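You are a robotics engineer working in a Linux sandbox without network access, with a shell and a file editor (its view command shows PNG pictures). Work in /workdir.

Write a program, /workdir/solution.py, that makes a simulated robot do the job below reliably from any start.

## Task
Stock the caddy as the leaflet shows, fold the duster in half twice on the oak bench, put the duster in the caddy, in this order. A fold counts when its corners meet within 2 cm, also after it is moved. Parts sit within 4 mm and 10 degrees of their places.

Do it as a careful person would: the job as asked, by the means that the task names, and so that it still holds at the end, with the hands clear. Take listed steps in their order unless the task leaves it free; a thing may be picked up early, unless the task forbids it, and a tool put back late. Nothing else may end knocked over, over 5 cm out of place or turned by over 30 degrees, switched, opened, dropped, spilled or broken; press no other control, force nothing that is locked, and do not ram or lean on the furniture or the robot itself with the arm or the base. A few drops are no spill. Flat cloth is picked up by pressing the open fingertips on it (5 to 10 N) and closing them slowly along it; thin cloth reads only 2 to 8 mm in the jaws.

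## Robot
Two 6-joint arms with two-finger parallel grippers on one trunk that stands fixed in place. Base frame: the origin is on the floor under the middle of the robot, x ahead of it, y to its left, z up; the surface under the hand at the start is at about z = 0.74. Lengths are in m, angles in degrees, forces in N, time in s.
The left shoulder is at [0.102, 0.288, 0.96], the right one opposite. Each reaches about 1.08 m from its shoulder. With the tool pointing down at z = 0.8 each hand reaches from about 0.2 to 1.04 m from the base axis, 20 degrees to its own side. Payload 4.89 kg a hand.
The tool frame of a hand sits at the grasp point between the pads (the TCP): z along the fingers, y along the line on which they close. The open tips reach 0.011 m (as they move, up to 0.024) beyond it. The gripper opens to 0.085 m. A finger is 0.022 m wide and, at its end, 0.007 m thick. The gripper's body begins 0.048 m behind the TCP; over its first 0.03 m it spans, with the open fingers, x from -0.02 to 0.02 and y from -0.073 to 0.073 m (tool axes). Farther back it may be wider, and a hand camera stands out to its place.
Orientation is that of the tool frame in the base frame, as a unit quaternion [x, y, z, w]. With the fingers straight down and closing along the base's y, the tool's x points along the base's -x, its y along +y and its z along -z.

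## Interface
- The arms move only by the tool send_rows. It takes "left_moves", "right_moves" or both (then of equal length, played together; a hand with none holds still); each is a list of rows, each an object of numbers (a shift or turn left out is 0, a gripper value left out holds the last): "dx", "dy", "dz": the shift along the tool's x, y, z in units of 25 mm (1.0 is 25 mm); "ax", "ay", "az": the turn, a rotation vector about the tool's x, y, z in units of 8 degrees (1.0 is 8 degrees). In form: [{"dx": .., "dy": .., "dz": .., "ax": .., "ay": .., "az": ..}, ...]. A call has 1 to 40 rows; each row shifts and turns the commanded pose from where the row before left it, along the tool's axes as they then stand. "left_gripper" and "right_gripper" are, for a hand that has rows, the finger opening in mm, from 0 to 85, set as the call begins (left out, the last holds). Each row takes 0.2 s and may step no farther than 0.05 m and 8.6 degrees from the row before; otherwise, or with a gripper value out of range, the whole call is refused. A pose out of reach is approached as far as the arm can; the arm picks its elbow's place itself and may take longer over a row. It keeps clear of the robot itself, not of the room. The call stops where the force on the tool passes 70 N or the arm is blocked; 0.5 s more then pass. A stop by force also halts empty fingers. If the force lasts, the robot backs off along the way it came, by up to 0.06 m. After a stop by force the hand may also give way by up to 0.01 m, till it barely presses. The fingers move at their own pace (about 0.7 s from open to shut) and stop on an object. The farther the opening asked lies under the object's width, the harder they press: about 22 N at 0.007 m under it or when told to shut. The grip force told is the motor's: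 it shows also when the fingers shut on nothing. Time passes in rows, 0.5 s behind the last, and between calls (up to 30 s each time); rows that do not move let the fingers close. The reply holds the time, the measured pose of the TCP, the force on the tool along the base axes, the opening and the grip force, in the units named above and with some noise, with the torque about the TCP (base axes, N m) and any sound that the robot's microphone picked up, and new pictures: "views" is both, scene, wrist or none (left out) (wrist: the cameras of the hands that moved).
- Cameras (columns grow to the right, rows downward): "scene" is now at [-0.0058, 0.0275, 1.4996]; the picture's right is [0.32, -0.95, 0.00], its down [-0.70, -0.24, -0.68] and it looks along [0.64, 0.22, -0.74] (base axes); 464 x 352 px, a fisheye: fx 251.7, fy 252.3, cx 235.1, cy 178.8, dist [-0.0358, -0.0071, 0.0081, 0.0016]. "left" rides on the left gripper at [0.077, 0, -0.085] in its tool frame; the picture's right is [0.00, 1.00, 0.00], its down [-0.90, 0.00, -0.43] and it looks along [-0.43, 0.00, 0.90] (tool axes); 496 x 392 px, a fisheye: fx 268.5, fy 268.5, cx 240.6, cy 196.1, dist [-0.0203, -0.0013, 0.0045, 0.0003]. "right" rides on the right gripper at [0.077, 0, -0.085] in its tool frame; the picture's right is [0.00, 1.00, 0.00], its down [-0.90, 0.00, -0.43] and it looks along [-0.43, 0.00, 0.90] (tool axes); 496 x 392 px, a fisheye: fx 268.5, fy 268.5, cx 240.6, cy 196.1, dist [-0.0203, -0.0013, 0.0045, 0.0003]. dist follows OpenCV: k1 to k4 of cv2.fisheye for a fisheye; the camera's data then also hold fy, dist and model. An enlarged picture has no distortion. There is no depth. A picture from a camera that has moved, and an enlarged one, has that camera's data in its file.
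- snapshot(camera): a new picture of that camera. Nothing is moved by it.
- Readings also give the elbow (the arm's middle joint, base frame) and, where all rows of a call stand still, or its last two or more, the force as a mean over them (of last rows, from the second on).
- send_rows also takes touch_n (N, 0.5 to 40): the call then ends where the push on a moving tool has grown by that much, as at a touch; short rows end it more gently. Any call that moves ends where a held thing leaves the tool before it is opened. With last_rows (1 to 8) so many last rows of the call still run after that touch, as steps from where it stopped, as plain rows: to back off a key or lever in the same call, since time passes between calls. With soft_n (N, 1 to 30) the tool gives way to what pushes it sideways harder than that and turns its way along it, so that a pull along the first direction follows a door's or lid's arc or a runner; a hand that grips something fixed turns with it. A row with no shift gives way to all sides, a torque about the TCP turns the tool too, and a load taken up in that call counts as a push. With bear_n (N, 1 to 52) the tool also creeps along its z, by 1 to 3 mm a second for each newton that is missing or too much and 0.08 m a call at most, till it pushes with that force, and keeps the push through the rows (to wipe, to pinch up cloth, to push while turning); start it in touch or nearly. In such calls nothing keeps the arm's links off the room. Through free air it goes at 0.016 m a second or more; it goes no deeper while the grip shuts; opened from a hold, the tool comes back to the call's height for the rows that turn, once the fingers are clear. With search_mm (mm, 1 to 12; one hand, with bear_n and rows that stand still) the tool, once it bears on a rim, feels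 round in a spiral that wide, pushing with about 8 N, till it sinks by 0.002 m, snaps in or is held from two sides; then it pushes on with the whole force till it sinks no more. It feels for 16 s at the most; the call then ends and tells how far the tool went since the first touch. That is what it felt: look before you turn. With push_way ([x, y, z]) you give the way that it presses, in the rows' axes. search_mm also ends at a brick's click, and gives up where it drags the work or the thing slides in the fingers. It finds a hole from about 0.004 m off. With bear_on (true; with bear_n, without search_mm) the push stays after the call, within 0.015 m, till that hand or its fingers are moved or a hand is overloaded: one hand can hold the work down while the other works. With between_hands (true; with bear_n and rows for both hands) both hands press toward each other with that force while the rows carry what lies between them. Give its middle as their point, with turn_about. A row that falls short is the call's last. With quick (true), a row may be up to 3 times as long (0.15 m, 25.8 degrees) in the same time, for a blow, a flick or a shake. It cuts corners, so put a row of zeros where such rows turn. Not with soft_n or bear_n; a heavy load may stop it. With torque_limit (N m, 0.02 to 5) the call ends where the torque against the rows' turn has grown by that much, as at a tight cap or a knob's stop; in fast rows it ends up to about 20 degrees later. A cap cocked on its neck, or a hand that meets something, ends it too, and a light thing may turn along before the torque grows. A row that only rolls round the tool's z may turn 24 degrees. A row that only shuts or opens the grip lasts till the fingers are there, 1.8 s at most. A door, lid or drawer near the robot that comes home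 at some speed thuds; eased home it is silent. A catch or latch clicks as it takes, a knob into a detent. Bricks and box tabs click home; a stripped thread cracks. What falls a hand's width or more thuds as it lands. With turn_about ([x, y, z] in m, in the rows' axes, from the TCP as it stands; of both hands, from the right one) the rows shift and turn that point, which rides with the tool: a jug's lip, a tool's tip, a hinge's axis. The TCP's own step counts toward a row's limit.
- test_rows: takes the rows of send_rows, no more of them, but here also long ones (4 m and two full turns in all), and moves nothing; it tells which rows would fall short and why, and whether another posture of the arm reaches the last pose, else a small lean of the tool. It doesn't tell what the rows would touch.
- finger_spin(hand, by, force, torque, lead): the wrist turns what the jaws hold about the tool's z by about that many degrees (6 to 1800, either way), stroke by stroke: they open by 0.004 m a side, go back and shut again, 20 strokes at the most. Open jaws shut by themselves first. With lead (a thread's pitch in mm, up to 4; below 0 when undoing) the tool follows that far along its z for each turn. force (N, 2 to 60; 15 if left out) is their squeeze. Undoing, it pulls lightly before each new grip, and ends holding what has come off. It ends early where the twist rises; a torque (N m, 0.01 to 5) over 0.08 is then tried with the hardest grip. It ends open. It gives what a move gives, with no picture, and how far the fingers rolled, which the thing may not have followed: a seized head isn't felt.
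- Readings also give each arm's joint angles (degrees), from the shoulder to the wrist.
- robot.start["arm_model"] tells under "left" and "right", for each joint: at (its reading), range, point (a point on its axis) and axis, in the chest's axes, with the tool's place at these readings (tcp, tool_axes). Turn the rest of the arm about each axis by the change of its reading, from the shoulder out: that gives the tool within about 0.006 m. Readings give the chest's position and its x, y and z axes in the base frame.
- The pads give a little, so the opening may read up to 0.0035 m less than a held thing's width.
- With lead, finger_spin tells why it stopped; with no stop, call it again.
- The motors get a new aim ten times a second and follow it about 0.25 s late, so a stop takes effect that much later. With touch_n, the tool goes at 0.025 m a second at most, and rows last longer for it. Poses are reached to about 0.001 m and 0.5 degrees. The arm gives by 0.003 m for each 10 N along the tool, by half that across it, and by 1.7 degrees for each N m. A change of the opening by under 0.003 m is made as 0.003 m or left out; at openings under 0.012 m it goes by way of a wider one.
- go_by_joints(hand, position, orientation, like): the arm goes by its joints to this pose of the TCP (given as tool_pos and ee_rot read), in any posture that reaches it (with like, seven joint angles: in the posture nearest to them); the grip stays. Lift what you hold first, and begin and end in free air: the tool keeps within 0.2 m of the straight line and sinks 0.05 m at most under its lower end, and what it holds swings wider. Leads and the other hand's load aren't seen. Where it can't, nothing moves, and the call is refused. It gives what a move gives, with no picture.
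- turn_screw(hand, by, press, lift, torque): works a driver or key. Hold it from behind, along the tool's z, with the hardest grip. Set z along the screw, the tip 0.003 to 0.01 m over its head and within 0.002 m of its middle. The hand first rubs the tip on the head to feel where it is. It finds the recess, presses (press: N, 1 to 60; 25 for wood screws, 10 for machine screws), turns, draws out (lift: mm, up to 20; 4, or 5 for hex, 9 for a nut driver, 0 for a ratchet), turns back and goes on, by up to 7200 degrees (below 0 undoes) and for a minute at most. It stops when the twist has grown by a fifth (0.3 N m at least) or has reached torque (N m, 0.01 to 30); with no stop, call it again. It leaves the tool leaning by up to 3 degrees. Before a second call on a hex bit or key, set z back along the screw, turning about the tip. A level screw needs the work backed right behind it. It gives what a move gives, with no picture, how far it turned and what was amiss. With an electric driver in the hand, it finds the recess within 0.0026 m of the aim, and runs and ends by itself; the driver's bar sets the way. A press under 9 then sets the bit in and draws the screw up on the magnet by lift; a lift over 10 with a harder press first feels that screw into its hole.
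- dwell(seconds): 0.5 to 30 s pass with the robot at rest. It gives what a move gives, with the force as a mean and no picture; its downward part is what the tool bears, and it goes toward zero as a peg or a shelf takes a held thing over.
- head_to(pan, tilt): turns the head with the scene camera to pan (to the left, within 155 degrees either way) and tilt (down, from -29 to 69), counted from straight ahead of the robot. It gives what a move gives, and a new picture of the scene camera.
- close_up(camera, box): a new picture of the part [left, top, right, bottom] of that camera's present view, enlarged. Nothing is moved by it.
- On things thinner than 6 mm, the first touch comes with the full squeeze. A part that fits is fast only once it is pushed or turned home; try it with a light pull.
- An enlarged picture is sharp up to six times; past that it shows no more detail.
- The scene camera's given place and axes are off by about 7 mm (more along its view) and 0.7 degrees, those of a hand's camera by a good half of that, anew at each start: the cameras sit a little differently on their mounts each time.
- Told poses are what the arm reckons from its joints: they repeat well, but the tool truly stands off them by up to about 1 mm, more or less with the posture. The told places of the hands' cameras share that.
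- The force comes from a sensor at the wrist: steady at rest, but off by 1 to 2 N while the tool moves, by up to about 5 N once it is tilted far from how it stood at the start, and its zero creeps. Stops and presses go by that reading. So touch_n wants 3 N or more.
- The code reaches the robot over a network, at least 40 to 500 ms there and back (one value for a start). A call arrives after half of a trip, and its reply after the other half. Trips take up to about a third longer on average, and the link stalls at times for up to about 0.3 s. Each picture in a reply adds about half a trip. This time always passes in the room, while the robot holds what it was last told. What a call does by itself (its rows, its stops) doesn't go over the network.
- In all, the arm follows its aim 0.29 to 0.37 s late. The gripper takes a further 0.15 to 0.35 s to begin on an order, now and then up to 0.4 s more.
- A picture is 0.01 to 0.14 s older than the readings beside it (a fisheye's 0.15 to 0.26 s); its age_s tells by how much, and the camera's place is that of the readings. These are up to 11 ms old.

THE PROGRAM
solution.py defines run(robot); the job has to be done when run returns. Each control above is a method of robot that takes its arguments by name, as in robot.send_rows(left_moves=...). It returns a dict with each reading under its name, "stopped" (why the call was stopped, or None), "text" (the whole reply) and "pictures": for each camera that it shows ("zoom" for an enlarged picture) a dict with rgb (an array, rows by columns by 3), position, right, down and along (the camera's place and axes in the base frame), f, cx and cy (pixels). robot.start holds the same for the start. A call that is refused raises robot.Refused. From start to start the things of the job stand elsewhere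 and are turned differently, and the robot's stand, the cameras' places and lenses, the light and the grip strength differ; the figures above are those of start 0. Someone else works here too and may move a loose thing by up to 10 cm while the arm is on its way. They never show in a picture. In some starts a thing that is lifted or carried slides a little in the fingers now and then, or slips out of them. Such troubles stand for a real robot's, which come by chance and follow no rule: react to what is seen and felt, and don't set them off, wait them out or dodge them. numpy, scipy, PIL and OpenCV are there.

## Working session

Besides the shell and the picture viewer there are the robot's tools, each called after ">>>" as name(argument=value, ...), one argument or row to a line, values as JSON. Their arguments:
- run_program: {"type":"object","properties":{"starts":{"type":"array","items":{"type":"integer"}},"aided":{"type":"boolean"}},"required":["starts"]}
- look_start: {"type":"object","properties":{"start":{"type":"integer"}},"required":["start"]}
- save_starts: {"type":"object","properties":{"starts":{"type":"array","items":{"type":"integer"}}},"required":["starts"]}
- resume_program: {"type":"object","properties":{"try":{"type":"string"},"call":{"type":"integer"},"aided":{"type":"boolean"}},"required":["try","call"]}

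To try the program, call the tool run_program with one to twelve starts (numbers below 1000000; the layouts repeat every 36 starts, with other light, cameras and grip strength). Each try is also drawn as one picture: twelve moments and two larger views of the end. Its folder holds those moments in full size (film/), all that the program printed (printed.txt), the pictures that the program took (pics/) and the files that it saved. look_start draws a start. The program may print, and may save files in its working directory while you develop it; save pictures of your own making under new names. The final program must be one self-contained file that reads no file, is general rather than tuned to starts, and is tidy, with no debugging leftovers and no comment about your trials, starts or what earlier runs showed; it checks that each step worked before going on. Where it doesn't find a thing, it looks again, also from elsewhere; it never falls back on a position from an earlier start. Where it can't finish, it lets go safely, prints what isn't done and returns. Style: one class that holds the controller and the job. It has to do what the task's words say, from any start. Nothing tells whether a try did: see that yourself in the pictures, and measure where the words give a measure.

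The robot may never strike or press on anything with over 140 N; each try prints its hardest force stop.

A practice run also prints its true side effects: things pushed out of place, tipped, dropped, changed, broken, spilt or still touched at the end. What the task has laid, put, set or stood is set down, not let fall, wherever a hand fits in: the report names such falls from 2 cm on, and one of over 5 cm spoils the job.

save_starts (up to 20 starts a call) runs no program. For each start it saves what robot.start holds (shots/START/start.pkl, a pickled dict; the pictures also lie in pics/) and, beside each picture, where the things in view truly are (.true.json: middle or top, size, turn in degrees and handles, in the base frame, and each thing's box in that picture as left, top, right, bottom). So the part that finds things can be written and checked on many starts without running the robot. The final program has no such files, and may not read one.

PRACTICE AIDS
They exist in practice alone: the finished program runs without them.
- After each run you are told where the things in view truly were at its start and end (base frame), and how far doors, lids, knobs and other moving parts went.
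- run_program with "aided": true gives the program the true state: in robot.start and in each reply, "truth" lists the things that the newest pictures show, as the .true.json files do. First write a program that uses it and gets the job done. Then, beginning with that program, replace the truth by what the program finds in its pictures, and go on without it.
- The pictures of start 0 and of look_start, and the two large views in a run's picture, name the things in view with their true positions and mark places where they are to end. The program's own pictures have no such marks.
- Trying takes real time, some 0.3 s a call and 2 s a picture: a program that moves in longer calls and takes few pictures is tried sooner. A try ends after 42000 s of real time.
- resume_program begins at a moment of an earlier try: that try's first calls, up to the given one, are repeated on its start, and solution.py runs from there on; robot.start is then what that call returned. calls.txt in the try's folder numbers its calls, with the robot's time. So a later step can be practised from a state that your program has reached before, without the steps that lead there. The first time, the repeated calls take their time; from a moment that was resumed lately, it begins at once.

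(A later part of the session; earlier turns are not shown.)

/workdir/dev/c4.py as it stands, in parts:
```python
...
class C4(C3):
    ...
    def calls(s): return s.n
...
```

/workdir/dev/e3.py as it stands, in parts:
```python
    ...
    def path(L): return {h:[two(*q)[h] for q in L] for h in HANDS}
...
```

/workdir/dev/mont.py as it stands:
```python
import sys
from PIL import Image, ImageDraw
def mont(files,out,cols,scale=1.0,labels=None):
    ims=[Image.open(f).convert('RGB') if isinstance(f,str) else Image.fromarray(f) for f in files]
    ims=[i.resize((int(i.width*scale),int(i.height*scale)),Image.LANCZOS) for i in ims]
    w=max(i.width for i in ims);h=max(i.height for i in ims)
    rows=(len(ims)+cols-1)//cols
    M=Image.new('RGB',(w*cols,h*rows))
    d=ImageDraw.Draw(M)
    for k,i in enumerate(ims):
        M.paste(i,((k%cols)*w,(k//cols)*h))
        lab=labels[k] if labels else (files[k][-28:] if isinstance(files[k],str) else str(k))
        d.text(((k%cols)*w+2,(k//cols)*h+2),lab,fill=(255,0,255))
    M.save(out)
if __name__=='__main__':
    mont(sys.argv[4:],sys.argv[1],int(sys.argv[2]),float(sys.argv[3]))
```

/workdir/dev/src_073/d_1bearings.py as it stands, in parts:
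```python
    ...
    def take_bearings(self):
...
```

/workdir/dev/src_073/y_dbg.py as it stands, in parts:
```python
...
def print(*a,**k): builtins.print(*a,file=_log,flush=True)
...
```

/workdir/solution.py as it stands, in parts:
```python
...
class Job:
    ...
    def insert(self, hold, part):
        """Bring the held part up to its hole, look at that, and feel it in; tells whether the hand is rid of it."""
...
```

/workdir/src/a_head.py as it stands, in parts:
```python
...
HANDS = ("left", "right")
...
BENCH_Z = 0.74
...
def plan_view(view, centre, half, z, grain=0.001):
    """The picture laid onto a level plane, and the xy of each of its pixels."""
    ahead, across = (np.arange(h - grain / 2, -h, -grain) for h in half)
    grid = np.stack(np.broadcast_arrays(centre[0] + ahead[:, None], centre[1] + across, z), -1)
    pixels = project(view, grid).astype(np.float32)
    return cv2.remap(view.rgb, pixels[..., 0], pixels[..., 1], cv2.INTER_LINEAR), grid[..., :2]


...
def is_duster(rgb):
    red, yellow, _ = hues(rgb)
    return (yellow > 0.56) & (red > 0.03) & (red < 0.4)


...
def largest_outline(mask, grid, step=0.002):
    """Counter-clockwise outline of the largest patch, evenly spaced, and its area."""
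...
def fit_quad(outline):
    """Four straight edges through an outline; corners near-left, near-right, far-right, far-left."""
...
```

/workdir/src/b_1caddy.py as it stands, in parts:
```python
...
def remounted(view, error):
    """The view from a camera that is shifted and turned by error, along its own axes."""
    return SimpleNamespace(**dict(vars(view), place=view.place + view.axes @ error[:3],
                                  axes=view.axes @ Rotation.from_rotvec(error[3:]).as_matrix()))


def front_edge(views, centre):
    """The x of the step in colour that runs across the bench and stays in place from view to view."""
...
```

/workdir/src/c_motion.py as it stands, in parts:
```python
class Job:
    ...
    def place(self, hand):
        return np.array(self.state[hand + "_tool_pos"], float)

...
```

View /workdir/runs/074_start296/film.png

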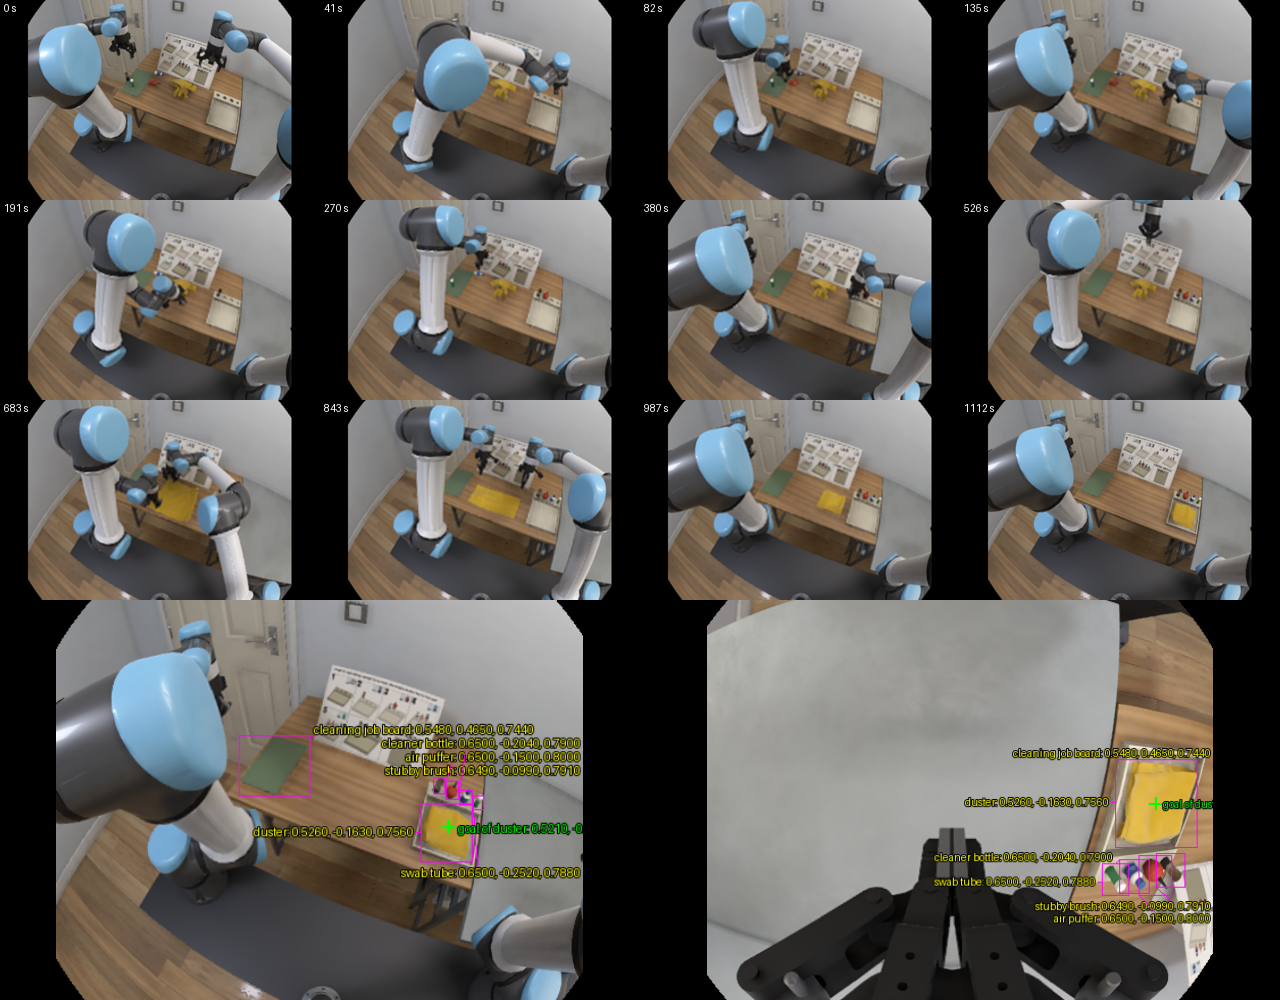

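```bash
cd /workdir && P=runs/074_start296/pics; python3 dev/mont.py /tmp/m.png 4 0.62 $P/563_zoom.png $P/580_zoom.png $P/601_zoom.png $P/608_zoom.png $P/627_zoom.png $P/636_zoom.png $P/645_zoom.png $P/652_zoom.png $P/659_zoom.png $P/667_zoom.png $P/690_zoom.png $P/696_zoom.png; ls -la --time-style=full-iso runs/074_start*/printed.txt | awk '{print $7,$9}'; python3 -c "
from PIL import Image; print(Image.open('/tmp/m.png').size)"
```

```text
06:57:30.363792093 runs/074_start288/printed.txt
05:57:20.151639820 runs/074_start289/printed.txt
07:54:44.115936923 runs/074_start290/printed.txt
06:56:48.643790333 runs/074_start291/printed.txt
08:49:03.376074393 runs/074_start292/printed.txt
06:11:14.931675030 runs/074_start293/printed.txt
06:00:53.291648810 runs/074_start294/printed.txt
05:49:26.443619840 runs/074_start295/printed.txt
06:00:29.759647818 runs/074_start296/printed.txt
05:58:28.659642710 runs/074_start297/printed.txt
06:07:55.411666615 runs/074_start298/printed.txt
05:59:35.139645514 runs/074_start322/printed.txt
(1228, 921)
```

View /tmp/m.png

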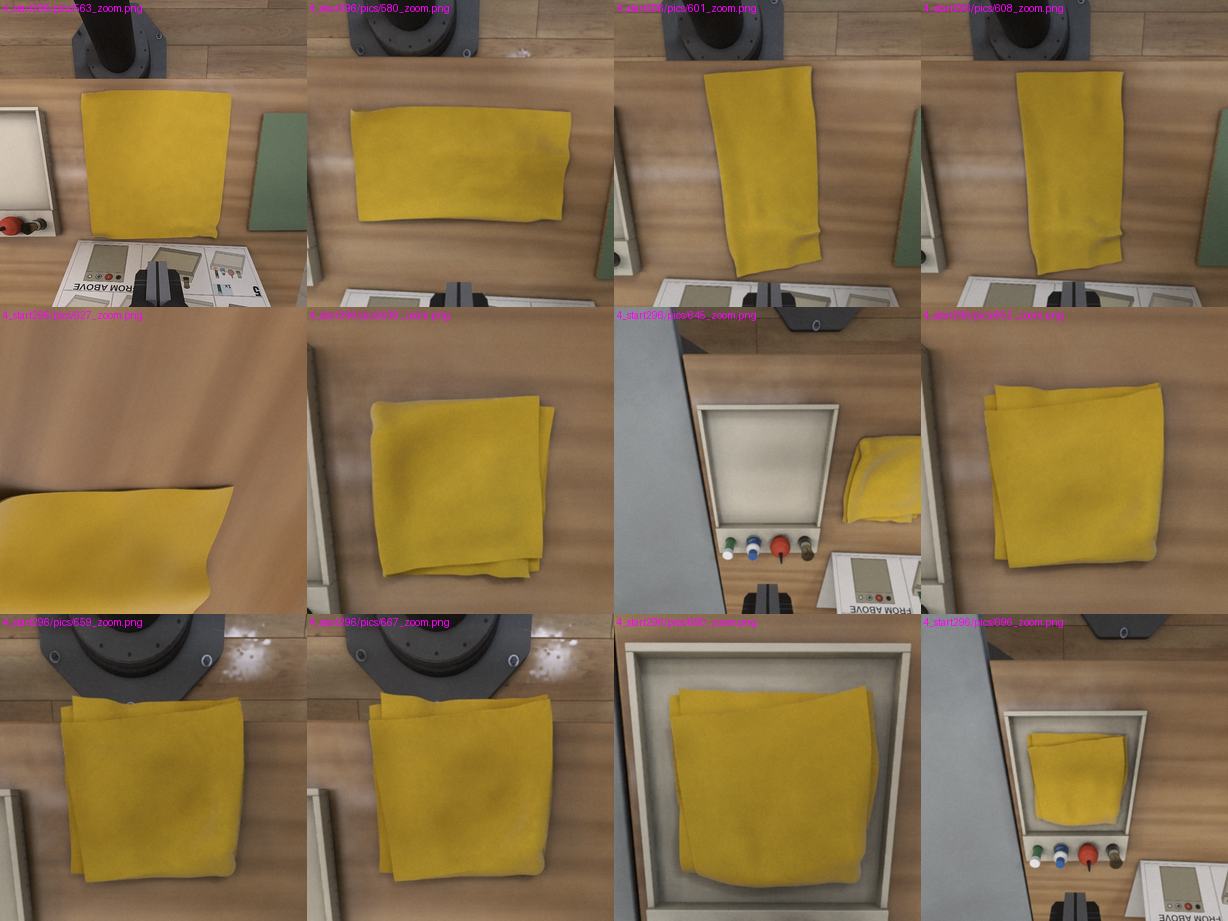

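```bash
cd /workdir && P=runs/074_start291/pics; L=$(ls $P/*.png | sort -t/ -k4 -n | tail -13); echo $L | tr ' ' '\n' | sed 's/.*\///' | tr '\n' ' '; python3 dev/mont.py /tmp/m.png 4 0.62 $(echo $L | tr ' ' '\n' | tail -12); grep -h JAWS runs/069_start*/log.txt runs/073_start*/log.txt | sed 's/JAWS//' | awk -F'open' '{print $2}' | tr '\n' ' '
```

```text
1096_zoom.png 1112_zoom.png 1124_zoom.png 1131_zoom.png 1143_zoom.png 1145_zoom.png 1152_zoom.png 1160_zoom.png 1167_zoom.png 1174_zoom.png 1195_zoom.png 1197_zoom.png 1203_zoom.png  [2.7, 2.4]  [4.4, 6.4]  [2.4, 2.4]  [4.0, 4.4]  [2.3, 2.3]  [5.7, 3.0]  [2.4, 2.4]  [4.1, 4.1]  [2.5, 2.5]  [3.9, 3.9]  [2.8, 2.4]  [4.4, 6.8]  [2.7, 2.3]  [4.6, 4.9]  [2.7, 2.5]  [4.0, 4.5]  [2.4, 2.4]  [4.0, 4.4]  [2.9, 2.9]  [4.1, 4.9]  [2.4, 2.4]  [4.1, 4.1]  [2.9, 2.3]  [4.1, 4.3]  [2.7, 2.4]  [4.1, 4.4]  [2.4, 2.4]  [3.6, 4.8]  [2.3, 2.3]  [4.0, 4.3]  [2.9, 2.4]  [4.0, 4.8]  [2.5, 2.5]  [4.0, 4.3]  [2.5, 2.5]  [4.0, 4.0]  [2.4, 2.4]  [3.9, 5.1]  [2.6, 2.6]  [4.3, 5.0]  [2.4, 2.4]  [4.1, 4.8]  [2.8, 2.4]  [4.1, 5.6]  [2.4, 2.4]  [4.1, 4.3]  [2.7, 2.4]  [4.1, 6.8] 
```

View /tmp/m.png

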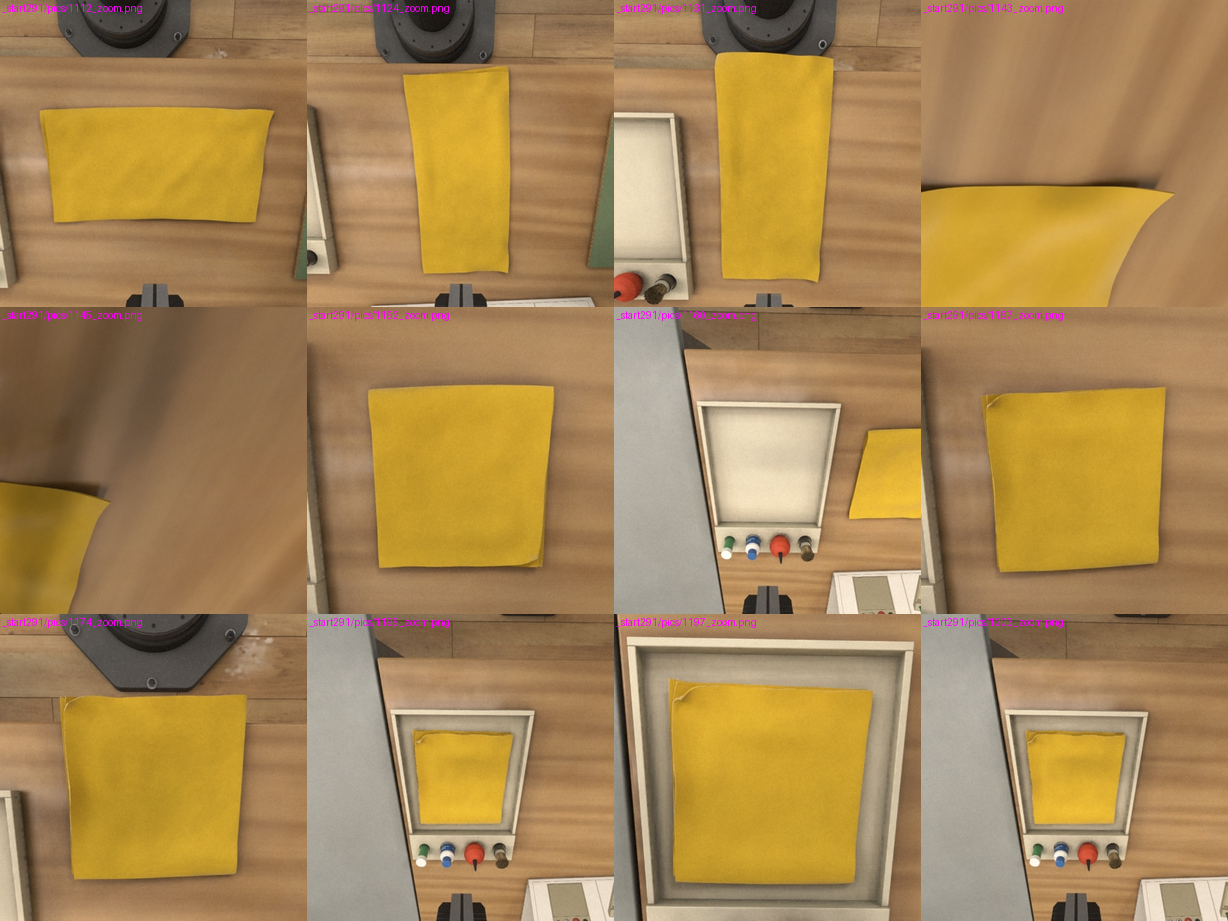

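View /workdir/runs/074_start292/film.png

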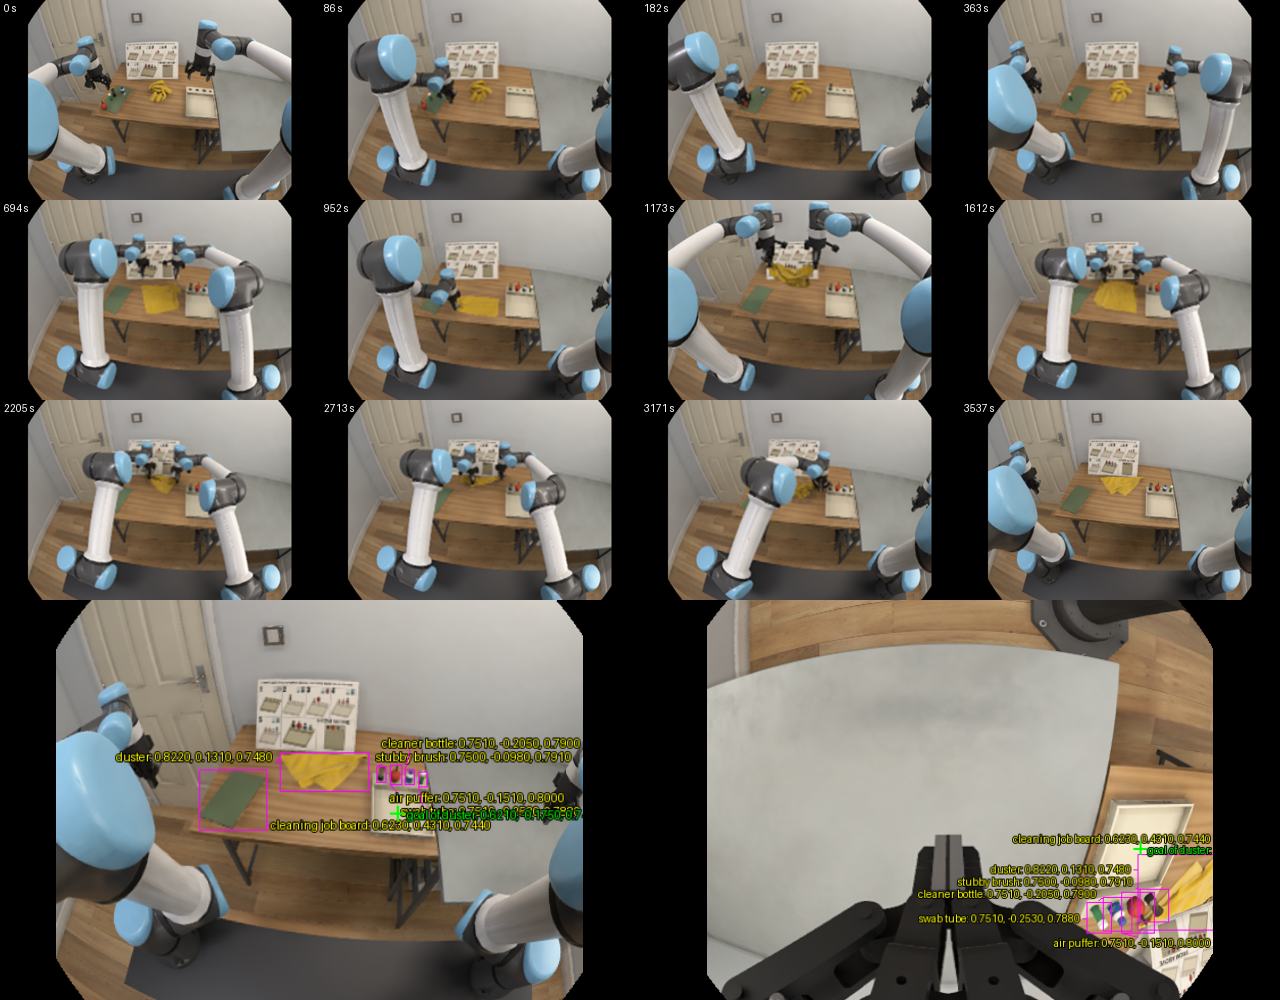

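```bash
cd /workdir && cat > dev/ua.py <<'EOF'
# helpers for the pictures of unaided runs
import sys,glob,json,os
sys.path.insert(0,'/workdir')
from solution import *
from PIL import Image
def load(f):
    j=json.load(open(f[:-4]+'.json')); rgb=np.array(Image.open(f).convert('RGB'))
    return j,rgb
def pics(run): return sorted(glob.glob(f'/workdir/runs/{run}/pics/*_zoom.png'),key=lambda f:int(os.path.basename(f).split('_')[0]))
EOF
python3 - <<'EOF'
exec(open('/workdir/dev/ua.py').read())
P=pics('074_start292'); j,rgb=load(P[20]); print(j, rgb.shape)
EOF
```

```text
{'position': [0.5107, 0.3269, 0.8947], 'right': [0.3103, 0.9506, 0.0], 'down': [0.8584, -0.2802, 0.4298], 'along': [0.4085, -0.1334, -0.903], 'f': 400.3, 'cx': 296.1, 'cy': 125.6, 'age_s': 0.216} (496, 496, 3)
```

```bash
cd /workdir && cat >> dev/ua.py <<'EOF'
def uview(f):
    j,rgb=load(f)
    return SimpleNamespace(rgb=rgb,dist=None,place=np.array(j['position']),axes=Rotation.from_matrix(np.c_[j['right'],j['down'],j['along']]).as_matrix(),focus=np.array([j['f']]*2),centre=np.array([j['cx'],j['cy']]),n=int(os.path.basename(f).split('_')[0]))
EOF
python3 - <<'EOF'
exec(open('/workdir/dev/ua.py').read())
CAD={288:(0.548,-0.225),290:(0.598,-0.275),291:(0.598,-0.225),292:(0.648,-0.175),298:(0.598,-0.325)}
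for s,c in CAD.items():
    P=pics(f'074_start{s}'); J=[json.load(open(f[:-4]+'.json')) for f in P]
    centre=np.array(c)+[-0.02,0.4]; out=[]
    for i in range(len(P)-1):
        a,b=np.array(J[i]['position']),np.array(J[i+1]['position'])
        if abs(a[1]-centre[1])<0.012 and abs(b[1]-centre[1])<0.012 and 1.26<a[2]<1.29 and 1.29<b[2]<1.31:
            V=[uview(P[i]),uview(P[i+1])]
            out.append((V[0].n,round(front_edge(V,centre-[0.16,0.06])-c[0]+0.189,3)))
    print(s,out)
EOF
```

```text
288 [(28, np.float64(-0.006)), (414, np.float64(-0.006)), (576, np.float64(-0.006)), (741, np.float64(-0.007))]
290 [(29, np.float64(-0.003)), (370, np.float64(-0.003)), (644, np.float64(-0.003)), (777, np.float64(-0.004)), (1053, np.float64(-0.003))]
291 [(28, np.float64(-0.004)), (486, np.float64(-0.004)), (839, np.float64(-0.004)), (1015, np.float64(-0.004))]
292 [(28, np.float64(0.004)), (401, np.float64(0.004)), (595, np.float64(0.067)), (957, np.float64(0.123))]
298 [(28, np.float64(-0.006)), (436, np.float64(-0.006)), (600, np.float64(-0.006))]
```

```bash
cd /workdir; cat src/z5.py; cat dev/mkres.py; cat src/y_state.py | cut -c1-250; cat >> dev/ua.py <<'EOF'
class Mock(Job):
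    """take_bearings replayed on the saved pictures"""
    def __init__(s,run):
        s.P=pics(run); s.i=0; s.mount={h:np.zeros(6) for h in HANDS}; s.caddy=None; s.edge=0.35; s.work=None; s.seen={}
    def get(s,i,hand,target=None):
        v=remounted(uview(s.P[i]),s.mount[hand]); 
        if target is not None: v.scale=v.focus[0]/((target-v.place)@v.axes[:,2])
        return v
    def look(s,hand,target,*a,**k):
        s.i+=1; return s.get(s.i-1,hand,target)
def state(run):
    import pickle
    f=f'/workdir/runs/{run}/state.pkl'
    m=Mock(run)
    if os.path.exists(f): vars(m).update(pickle.load(open(f,'rb')))
    else:
        m.take_bearings(); pickle.dump({k:getattr(m,k) for k in ('mount','caddy','edge','work','board')},open(f,'wb'))
    m.calls=[int(l.split()[0]) for l in open(f'/workdir/runs/{run}/calls.txt') if 'close_up' in l]
    return m
EOF
python3 - <<'EOF'
exec(open('/workdir/dev/ua.py').read())
for s in [288,289,290,291,292,293,294,295,296,297,298,322]:
    m=state(f'074_start{s}'); print(s,len(m.P),len(m.calls),m.caddy.round(4),round(m.edge-m.caddy[0],4),m.work.round(3))
EOF
```

```text
def run(robot):
    s=resumed(robot); s.cap=s.state['time_s']+500
    try:
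        strip=s.measure(s.work[:2],(DUSTER,DUSTER))
        def skip(piece,axis): del s.turn_round; return piece
        s.turn_round=skip
        s.stow(s.second_fold(strip)); print('DONE',s.stamp())
        C=s.corners(); top=C[C[:,2].argmax()]
        for dx,f,T in ((0.008,8,15),(0.026,20,3)):
            s.follow(s.approach({'right':(top[:2]+[dx,0.012],0)},WELL_Z+TIP+0.018),grip=0,rest=2); r=s.bear_down(['right'],f); s.call('dwell',seconds=T)
            s.move('right',shifted(s.pose('right'),dz=0.04)); s.debug('FINAL')
    except Exception: print(traceback.format_exc()[-400:])
import sys,glob,json,pickle,numpy as np
T=[]
for pat in sys.argv[1:]:
  for r in sorted(glob.glob(f'/workdir/runs/{pat}*')):
    W=[pickle.load(open(f,'rb')) for f in sorted(glob.glob(r+'/w*.pkl'))]; d=W[-1]
    R=lambda a:np.round(a,5).tolist()
    T.append(dict(name=r.split('/')[-1],keys=[R(w['pose'][:3]) for w in W if w['hand']=='right' and w['work'] is not None],caddy=R(d['caddy']),work=R(d['work']),edge=float(d['edge']),board=R(d['board']),mount={h:R(v) for h,v in d['mount'].items()}))
open('/workdir/src/y_state.py','w').write('STATES='+repr(T)+'''
class Rob:
    def __init__(s,r): s.r=r; s.start=dict(r.start); s.start['pictures']={h:r.snapshot(camera=h)['pictures'][h] for h in HANDS}
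    def __getattr__(s,k): return getattr(s.r,k)
def resumed(robot,cls=None):
    rb=Rob(robot); s=(cls or Dbg)(rb); s.call('dwell',seconds=0.5)
    st=min(STATES,key=lambda t:np.abs(np.subtract(t['keys'],s.place('right'))).sum(1).min()); print('STATE',st['name']); s.name=st['name']
    s.caddy,s.work,s.board=(np.array(st[k]) for k in('caddy','work','board')); s.edge=st['edge']; s.mount={h:np.array(v) for h,v in st['mount'].items()}
    return s
def shot(s,tag,hand=None,half=0.13,dz=-0.08):
    """scene zoom on what hangs under the right hand; true corners in the tool frame"""
    c=s.place('right')+[0,0,dz]
    if hand: v=s.enlarge(hand,c,(half,)*3)
    else:
        if not hasattr(s,'scene'): s.scene=s.call('snapshot',camera='scene')['pictures']['scene']
        p=s.scene; w=SimpleNamespace(dist=p['dist'],place=np.array(p['position']),axes=np.c_[p['right'],p['down'],p['along']],focus=np.array([p['f'],p['fy']]),centre=np.array([p['cx'],p['cy']]))
        px=project(w,c); b=np.clip([px[0]-55,px[1]-50,px[0]+55,px[1]+50],0,[464,352,464,352]).astype(int).tolist(); v=SimpleNamespace(rgb=s.call('close_up',camera='scene',box=b)['pictures']['zoom']['rgb'])
    s.k+=1; Image.fromarray(v.rgb).save(f's{s.k:02d}_{tag}.png'); C=s.corners()
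    print('SHOT',tag,np.round(1000*(C-s.place('right'))).astype(int).tolist(),'maxd',round(1000*np.linalg.norm(C[:,None]-C,axis=-1).max()))
''')
STATES=[{'name': '069_start265', 'keys': [[0.5336, 0.2439, 0.8647], [0.5293, 0.222, 0.8074], [0.5193, 0.1893, 0.8184], [0.5065, 0.1568, 0.8474], [0.4953, 0.1251, 0.8515], [0.484, 0.0919, 0.85], [0.4733, 0.0595, 0.8281], [0.4608, 0.0272, 0.8072], [0.4
class Rob:
    def __init__(s,r): s.r=r; s.start=dict(r.start); s.start['pictures']={h:r.snapshot(camera=h)['pictures'][h] for h in HANDS}
    def __getattr__(s,k): return getattr(s.r,k)
def resumed(robot,cls=None):
    rb=Rob(robot); s=(cls or Dbg)(rb); s.call('dwell',seconds=0.5)
    st=min(STATES,key=lambda t:np.abs(np.subtract(t['keys'],s.place('right'))).sum(1).min()); print('STATE',st['name']); s.name=st['name']
    s.caddy,s.work,s.board=(np.array(st[k]) for k in('caddy','work','board')); s.edge=st['edge']; s.mount={h:np.array(v) for h,v in st['mount'].items()}
    return s
def shot(s,tag,hand=None,half=0.13,dz=-0.08):
    """scene zoom on what hangs under the right hand; true corners in the tool frame"""
    c=s.place('right')+[0,0,dz]
    if hand: v=s.enlarge(hand,c,(half,)*3)
    else:
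        if not hasattr(s,'scene'): s.scene=s.call('snapshot',camera='scene')['pictures']['scene']
        p=s.scene; w=SimpleNamespace(dist=p['dist'],place=np.array(p['position']),axes=np.c_[p['right'],p['down'],p['along']],focus=np.array([p['f'],p['fy']]),centre=np.array([p['cx'],p['cy']]))
        px=project(w,c); b=np.clip([px[0]-55,px[1]-50,px[0]+55,px[1]+50],0,[464,352,464,352]).astype(int).tolist(); v=SimpleNamespace(rgb=s.call('close_up',camera='scene',box=b)['pictures']['zoom']['rgb'])
    s.k+=1; Image.fromarray(v.rgb).save(f's{s.k:02d}_{tag}.png'); C=s.corners()
    print('SHOT',tag,np.round(1000*(C-s.place('right'))).astype(int).tolist(),'maxd',round(1000*np.linalg.norm(C[:,None]-C,axis=-1).max()))
288 195 195 [ 0.5483 -0.2264  0.0015] -0.1895 [0.527 0.11  0.74 ]
289 195 195 [ 0.5985 -0.3251 -0.0207] -0.1885 [0.578 0.008 0.74 ]
290 204 204 [ 0.5981 -0.2758  0.4122] -0.1895 [0.577 0.062 0.74 ]
291 231 231 [ 0.5999 -0.2259 -0.2003] -0.1905 [0.577 0.111 0.74 ]
292 211 211 [ 0.6472 -0.174  -0.0908] -0.1895 [0.626 0.131 0.74 ]
293 183 183 [ 0.5487 -0.276   0.2672] -0.1895 [0.527 0.061 0.74 ]
294 264 264 [ 0.5984 -0.3249  0.0506] -0.1885 [0.578 0.01  0.74 ]
295 170 170 [ 0.6475 -0.2744 -0.2115] -0.1885 [0.627 0.062 0.74 ]
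296 183 183 [ 0.5484 -0.1748  0.1936] -0.1885 [0.528 0.162 0.74 ]
297 181 181 [ 0.5473 -0.3254 -0.0511] -0.1895 [0.526 0.008 0.74 ]
298 188 188 [ 0.5972 -0.3259  0.1194] -0.1895 [0.576 0.01  0.74 ]
322 187 187 [ 0.6483 -0.3759  0.1236] -0.1895 [ 0.627 -0.038  0.74 ]
```

```bash
cd /workdir && cat > dev/ua2.py <<'EOF'
exec(open('/workdir/dev/ua.py').read())
import pickle
def relief(pic,mask):
    light=np.log(pic[...,:2].mean(-1)+8.0).astype(np.float32); m=cv2.erode(mask.astype(np.uint8),np.ones((9,9))).astype(np.float32)
    def b(s): return cv2.GaussianBlur(light*m,(0,0),s)/(cv2.GaussianBlur(m,(0,0),s)+1e-6)
    return (b(2)-b(10))*(cv2.erode(mask.astype(np.uint8),np.ones((15,15)))>0)
def pieces(run):
    m=state(run); out=[]
    for i,f in enumerate(m.P):
        j=json.load(open(f[:-4]+'.json')); z=j['position'][2]
        if i<14 or abs(j['along'][2]+0.9565)>0.002 or abs(j['along'][1])>0.01 or not (1.09<z<1.12 or 1.15<z<1.17): continue
        v=m.get(i,'right'); lift=0.01 if abs(v.place[1]-m.caddy[1])<0.02 else 0.003
        c=np.array([v.place[0]+0.06,v.place[1]]); pic,grid=plan_view(v,c,(0.2,0.2),BENCH_Z+lift); mask=is_duster(pic)
        o,a=largest_outline(mask,grid)
        if a<0.015: continue
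        mask=np.zeros(mask.shape,np.uint8); cv2.fillPoly(mask,[np.int32((grid[0,0]-o)[:,::-1]*1000)],1)
        out.append(SimpleNamespace(n=v.n,call=m.calls[i],q=fit_quad(o),area=a,pic=pic,mask=mask,lift=lift,r=relief(pic,mask)))
    return out
if __name__=='__main__':
  for run in sys.argv[1:]:
    print(run)
    for p in pieces(run): print('  ',p.n,'c',p.call,'W' if p.lift>0.005 else ' ',np.round(p.q.edges*1000).astype(int),'stray %.1f'%(p.q.stray*1000),np.round(p.q.gaps*1000).astype(int),'rel %.3f %.4f'%(-p.r.min(),p.r[p.mask>0].std()))
EOF
python3 dev/ua2.py $(ls runs | grep '^074_start') | cut -c1-100
```

```text
074_start288
   564 c 510   [325 157 313 160] stray 7.0 [4 8 1 1] rel 0.043 0.0112
   728 c 668   [323 157 320 161] stray 10.0 [ 6 12  5  1] rel 0.138 0.0171
   906 c 840   [321 152 311 160] stray 6.3 [7 6 4 2] rel 0.078 0.0158
   918 c 852   [152 297 159 289] stray 7.2 [4 1 2 5] rel 0.078 0.0158
   925 c 859   [154 295 158 294] stray 3.5 [2 0 2 5] rel 0.084 0.0161
   946 c 879   [162 154 159 163] stray 3.0 [2 0 1 2] rel 0.033 0.0088
   961 c 894   [158 163 162 157] stray 2.3 [1 1 3 1] rel 0.052 0.0112
   968 c 901   [159 161 162 155] stray 4.3 [1 1 2 1] rel 0.044 0.0105
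074_start289
   585 c 535   [320 159 319 161] stray 4.5 [5 4 1 1] rel 0.038 0.0072
   602 c 552   [158 305 161 295] stray 4.2 [2 0 2 5] rel 0.042 0.0102
   611 c 560   [160 301 160 300] stray 4.1 [4 1 2 5] rel 0.043 0.0093
   632 c 580   [161 161 160 163] stray 3.1 [2 1 2 0] rel 0.047 0.0110
   649 c 596   [158 162 161 164] stray 2.5 [2 1 2 2] rel 0.089 0.0124
   657 c 604   [160 161 161 163] stray 2.8 [2 1 1 2] rel 0.078 0.0144
   680 c 626 W [158 157 160 157] stray 1.6 [1 0 2 2] rel 0.060 0.0107
074_start290
   600 c 545   [318 158 320 159] stray 3.7 [2 4 1 2] rel 0.029 0.0062
   612 c 557   [157 307 161 295] stray 3.0 [3 1 2 2] rel 0.054 0.0088
   620 c 564   [159 301 160 298] stray 2.9 [3 1 2 1] rel 0.042 0.0085
   765 c 704   [327 158 314 157] stray 7.4 [8 8 4 5] rel 0.109 0.0122
   967 c 901   [324 157 315 162] stray 9.0 [ 5 10  2  1] rel 0.071 0.0128
   979 c 913   [156 301 162 294] stray 3.4 [2 1 2 5] rel 0.073 0.0110
   986 c 920   [157 300 161 301] stray 2.0 [3 1 2 3] rel 0.058 0.0110
   1022 c 955   [157 163 160 160] stray 3.3 [2 2 5 2] rel 0.045 0.0092
   1030 c 962   [159 162 160 159] stray 2.9 [3 2 5 2] rel 0.039 0.0111
   1285 c 1213   [317 156 317 160] stray 5.4 [2 3 0 1] rel 0.040 0.0110
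   1305 c 1232   [157 298 159 298] stray 3.1 [2 0 2 1] rel 0.082 0.0130
   1325 c 1252   [161 159 159 163] stray 2.2 [2 1 1 1] rel 0.041 0.0086
   1340 c 1267   [157 163 162 162] stray 2.0 [1 2 2 2] rel 0.059 0.0093
   1347 c 1274   [159 162 161 160] stray 2.4 [2 2 2 2] rel 0.052 0.0119
   1354 c 1281   [159 161 161 160] stray 2.6 [3 2 1 2] rel 0.048 0.0119
   1377 c 1303 W [157 161 160 159] stray 2.0 [1 2 2 2] rel 0.044 0.0102
074_start291
   827 c 767   [329 160 313 136] stray 12.3 [ 7 17  2  1] rel 0.482 0.0348
   963 c 900   [324 157 311 159] stray 6.6 [8 5 1 3] rel 0.068 0.0088
   1112 c 1045   [322 156 314 160] stray 5.6 [3 5 2 2] rel 0.055 0.0102
   1124 c 1057   [154 304 159 296] stray 6.1 [2 1 2 1] rel 0.063 0.0096
   1131 c 1064   [156 299 157 299] stray 4.8 [2 1 2 1] rel 0.051 0.0102
   1152 c 1084   [160 158 162 162] stray 2.4 [3 2 1 1] rel 0.100 0.0089
   1167 c 1099   [160 162 160 159] stray 1.8 [1 1 3 2] rel 0.159 0.0111
   1174 c 1106   [161 162 160 158] stray 1.6 [1 1 2 2] rel 0.097 0.0126
   1197 c 1128 W [158 161 159 156] stray 2.0 [1 1 3 2] rel 0.145 0.0118
074_start292
   583 c 530   [325 156 318 159] stray 10.2 [ 3 13  2  1] rel 0.091 0.0126
074_start293
   633 c 579   [317 157 316 161] stray 4.9 [7 5 1 1] rel 0.041 0.0075
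   646 c 591   [156 301 161 289] stray 6.0 [3 0 1 4] rel 0.067 0.0095
   653 c 598   [157 298 159 292] stray 2.9 [3 1 1 3] rel 0.045 0.0091
   674 c 618   [161 155 159 160] stray 1.7 [3 1 1 1] rel 0.032 0.0077
   690 c 633   [158 159 161 158] stray 2.3 [3 1 3 2] rel 0.037 0.0096
   697 c 640   [159 158 161 154] stray 3.3 [1 1 3 1] rel 0.027 0.0087
   720 c 662 W [158 158 159 157] stray 1.3 [2 2 2 1] rel 0.058 0.0100
074_start294
   748 c 692   [318 155 311 158] stray 5.1 [6 6 1 1] rel 0.030 0.0074
   760 c 704   [154 300 157 288] stray 5.5 [3 1 1 4] rel 0.051 0.0112
   768 c 711   [157 295 156 295] stray 4.0 [5 0 1 4] rel 0.049 0.0109
   788 c 731   [160 158 158 163] stray 2.8 [2 2 1 1] rel 0.099 0.0104
   804 c 746   [156 163 160 161] stray 2.4 [2 1 2 3] rel 0.050 0.0091
   811 c 753   [158 162 159 159] stray 2.5 [2 1 2 2] rel 0.048 0.0115
   819 c 760   [158 162 159 159] stray 2.2 [2 1 1 2] rel 0.053 0.0120
   842 c 782 W [157 160 159 156] stray 1.7 [0 1 2 2] rel 0.031 0.0078
074_start295
   525 c 476   [155 301 160 290] stray 4.7 [1 0 2 5] rel 0.027 0.0072
   554 c 504   [162 161 157 159] stray 2.8 [1 1 1 1] rel 0.027 0.0077
   571 c 520   [155 159 162 163] stray 2.5 [1 1 3 2] rel 0.045 0.0086
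   580 c 528   [158 158 161 162] stray 2.8 [1 1 2 2] rel 0.060 0.0104
   603 c 550 W [155 159 161 161] stray 2.2 [1 0 2 2] rel 0.033 0.0077
074_start296
   580 c 527   [312 155 315 157] stray 5.0 [6 7 1 1] rel 0.045 0.0097
   601 c 547   [157 307 159 274] stray 6.1 [5 0 7 2] rel 0.130 0.0142
   608 c 554   [157 306 159 280] stray 6.5 [5 0 7 2] rel 0.156 0.0152
   615 c 561   [158 303 158 285] stray 5.6 [5 1 6 2] rel 0.121 0.0149
   636 c 581   [158 150 162 164] stray 7.9 [9 2 6 8] rel 0.221 0.0205
   652 c 596   [162 161 157 151] stray 8.0 [6 6 9 2] rel 0.101 0.0119
   659 c 603   [163 160 157 151] stray 7.7 [7 5 8 2] rel 0.077 0.0125
   690 c 632 W [167 153 160 153] stray 10.4 [ 8  3 11  6] rel 0.051 0.0091
074_start297
   575 c 524   [318 158 315 161] stray 4.6 [5 5 1 2] rel 0.044 0.0088
   604 c 551   [159 290 158 294] stray 4.9 [6 1 1 4] rel 0.053 0.0114
   625 c 571   [160 157 160 163] stray 2.4 [4 1 1 2] rel 0.092 0.0136
   640 c 586   [157 162 159 159] stray 3.1 [1 0 5 1] rel 0.048 0.0129
   648 c 593   [159 157 160 156] stray 3.3 [1 2 5 1] rel 0.067 0.0128
   671 c 615 W [159 159 160 157] stray 2.7 [1 2 4 1] rel 0.031 0.0099
074_start298
   587 c 535   [329 156 316 161] stray 12.5 [ 9 11  4  3] rel 0.118 0.0156
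   674 c 618   [323 159 314 159] stray 5.3 [7 6 1 2] rel 0.095 0.0099
   687 c 630   [158 304 159 293] stray 4.2 [1 0 1 6] rel 0.101 0.0125
   694 c 637   [159 297 158 300] stray 3.8 [5 1 0 6] rel 0.079 0.0115
   715 c 657   [158 161 163 161] stray 2.7 [1 2 4 4] rel 0.139 0.0119
   730 c 672   [162 161 158 162] stray 2.9 [4 2 2 2] rel 0.053 0.0123
   738 c 679   [163 161 157 160] stray 4.2 [6 3 2 2] rel 0.059 0.0146
   761 c 701 W [160 158 158 156] stray 1.6 [0 0 2 1] rel 0.057 0.0113
074_start322
   580 c 527   [320 159 318 161] stray 7.9 [10  3  1  1] rel 0.039 0.0077
   593 c 540   [158 302 160 294] stray 5.9 [2 0 1 8] rel 0.067 0.0091
   601 c 547   [159 294 159 300] stray 6.7 [ 4  1  2 10] rel 0.051 0.0090
   621 c 567   [159 160 161 165] stray 3.0 [2 0 2 2] rel 0.054 0.0117
   637 c 582   [160 165 159 162] stray 2.9 [1 1 3 2] rel 0.043 0.0093
   646 c 590   [160 164 160 161] stray 2.1 [1 1 3 2] rel 0.060 0.0114
   670 c 614 W [161 159 157 157] stray 1.7 [2 2 2 1] rel 0.038 0.0087
```

```bash
cd /workdir && python3 - <<'EOF'
import re,glob,ast,numpy as np
for r in sorted(glob.glob('runs/06[69]_start*')+glob.glob('runs/07[03]_start*')):
    L=open(r+'/log.txt').read().split('\n'); o=[]
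    for i,l in enumerate(L):
        m=re.match(r'MEASURE (second_fold|stow|debug) edges (\[.*?\]) stray (\S+) gaps (\[.*?\])',l)
        if m:
            d=ast.literal_eval(re.search(r'13 (\[.*?\])',L[i+1]).group(1)); e=np.array(ast.literal_eval(m.group(2)))
            o.append(f"{m.group(1)[:2]} e{e.min():.0f}-{e.max():.0f} s{float(m.group(3)):.1f} g{max(ast.literal_eval(m.group(4))):.0f} D{max(d)}" if m.group(1)!='debug' else f'END {max(d)}')
    if o: print(r[5:].replace('start',''),' | '.join(o))
EOF
```

```text
066_252 se e157-162 s3.4 g5 D23 | st e156-159 s2.4 g2 D18
066_253 se e158-161 s3.9 g5 D9 | st e157-160 s3.1 g4 D10
066_255 se e157-159 s2.4 g3 D21 | st e154-158 s2.5 g3 D21
066_256 se e157-160 s2.3 g3 D16 | st e156-159 s2.5 g3 D12
066_257 se e158-162 s4.4 g5 D28 | st e152-160 s4.0 g4 D32
066_258 se e160-161 s2.9 g3 D22 | st e144-164 s3.4 g4 D21 | se e156-162 s3.5 g5 D13 | st e155-160 s3.9 g6 D15
066_259 se e154-170 s10.5 g14 D36 | se e155-163 s4.0 g5 D20 | st e154-162 s3.1 g4 D17
066_260 se e158-160 s3.5 g3 D33
066_262 se e156-160 s3.0 g3 D14 | st e155-159 s2.1 g2 D12
066_263 se e158-161 s4.8 g6 D18 | st e156-160 s2.1 g3 D13
069_264 se e154-164 s2.0 g3 D8 | st e155-160 s1.7 g3 D9 | END 9
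069_266 se e157-162 s3.6 g5 D22 | st e154-160 s2.4 g3 D27 | END 24
069_267 se e155-161 s3.3 g5 D27 | st e153-164 s6.1 g8 D122 | END 122
069_268 se e157-161 s2.4 g4 D12 | st e154-159 s3.0 g4 D9 | END 9
069_269 se e157-163 s4.5 g6 D10 | st e156-160 s4.4 g6 D11 | END 10
069_270 se e156-160 s2.4 g3 D18 | st e155-159 s2.6 g2 D15 | END 15
069_271 se e157-159 s3.3 g3 D31 | st e155-160 s1.9 g2 D32 | END 31
069_272 se e156-161 s2.0 g3 D21 | st e155-158 s2.9 g3 D18 | END 17
069_273 se e158-162 s5.1 g6 D16 | st e146-164 s7.6 g9 D13 | END 14
069_274 se e158-163 s4.3 g5 D11 | st e154-159 s3.3 g5 D10 | END 10
069_275 se e153-160 s2.4 g2 D14 | st e154-158 s1.5 g2 D12 | END 12
070_266 se e156-161 s2.8 g3 D17 | st e154-160 s2.9 g2 D17 | END 17 | END 17 | END 17
073_276 se e156-161 s1.7 g2 D6 | st e155-159 s1.4 g2 D8 | END 8
073_277 se e158-161 s2.0 g3 D17 | st e156-160 s2.2 g2 D18 | END 18
073_279 se e157-164 s5.1 g7 D16 | st e156-160 s4.7 g6 D12 | END 12
073_280 se e158-163 s2.5 g2 D14 | st e154-160 s1.9 g3 D16 | END 15
073_281 se e158-161 s2.2 g2 D12 | st e157-160 s2.2 g1 D10 | END 10
073_282 se e158-165 s4.4 g6 D14 | st e155-160 s2.6 g4 D11 | END 11
073_283 se e158-164 s2.8 g2 D15 | st e155-161 s2.4 g2 D14 | END 14
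073_284 se e156-161 s2.9 g4 D11 | st e156-159 s2.4 g3 D13 | END 13
073_285 se e154-164 s3.1 g5 D17 | st e152-165 s2.8 g5 D17 | END 17
073_286 se e156-163 s1.9 g3 D15 | se e159-166 s2.2 g2 D14 | se e156-163 s2.0 g3 D12
073_287 se e157-162 s2.7 g3 D12 | st e156-159 s2.8 g2 D11 | END 11
```

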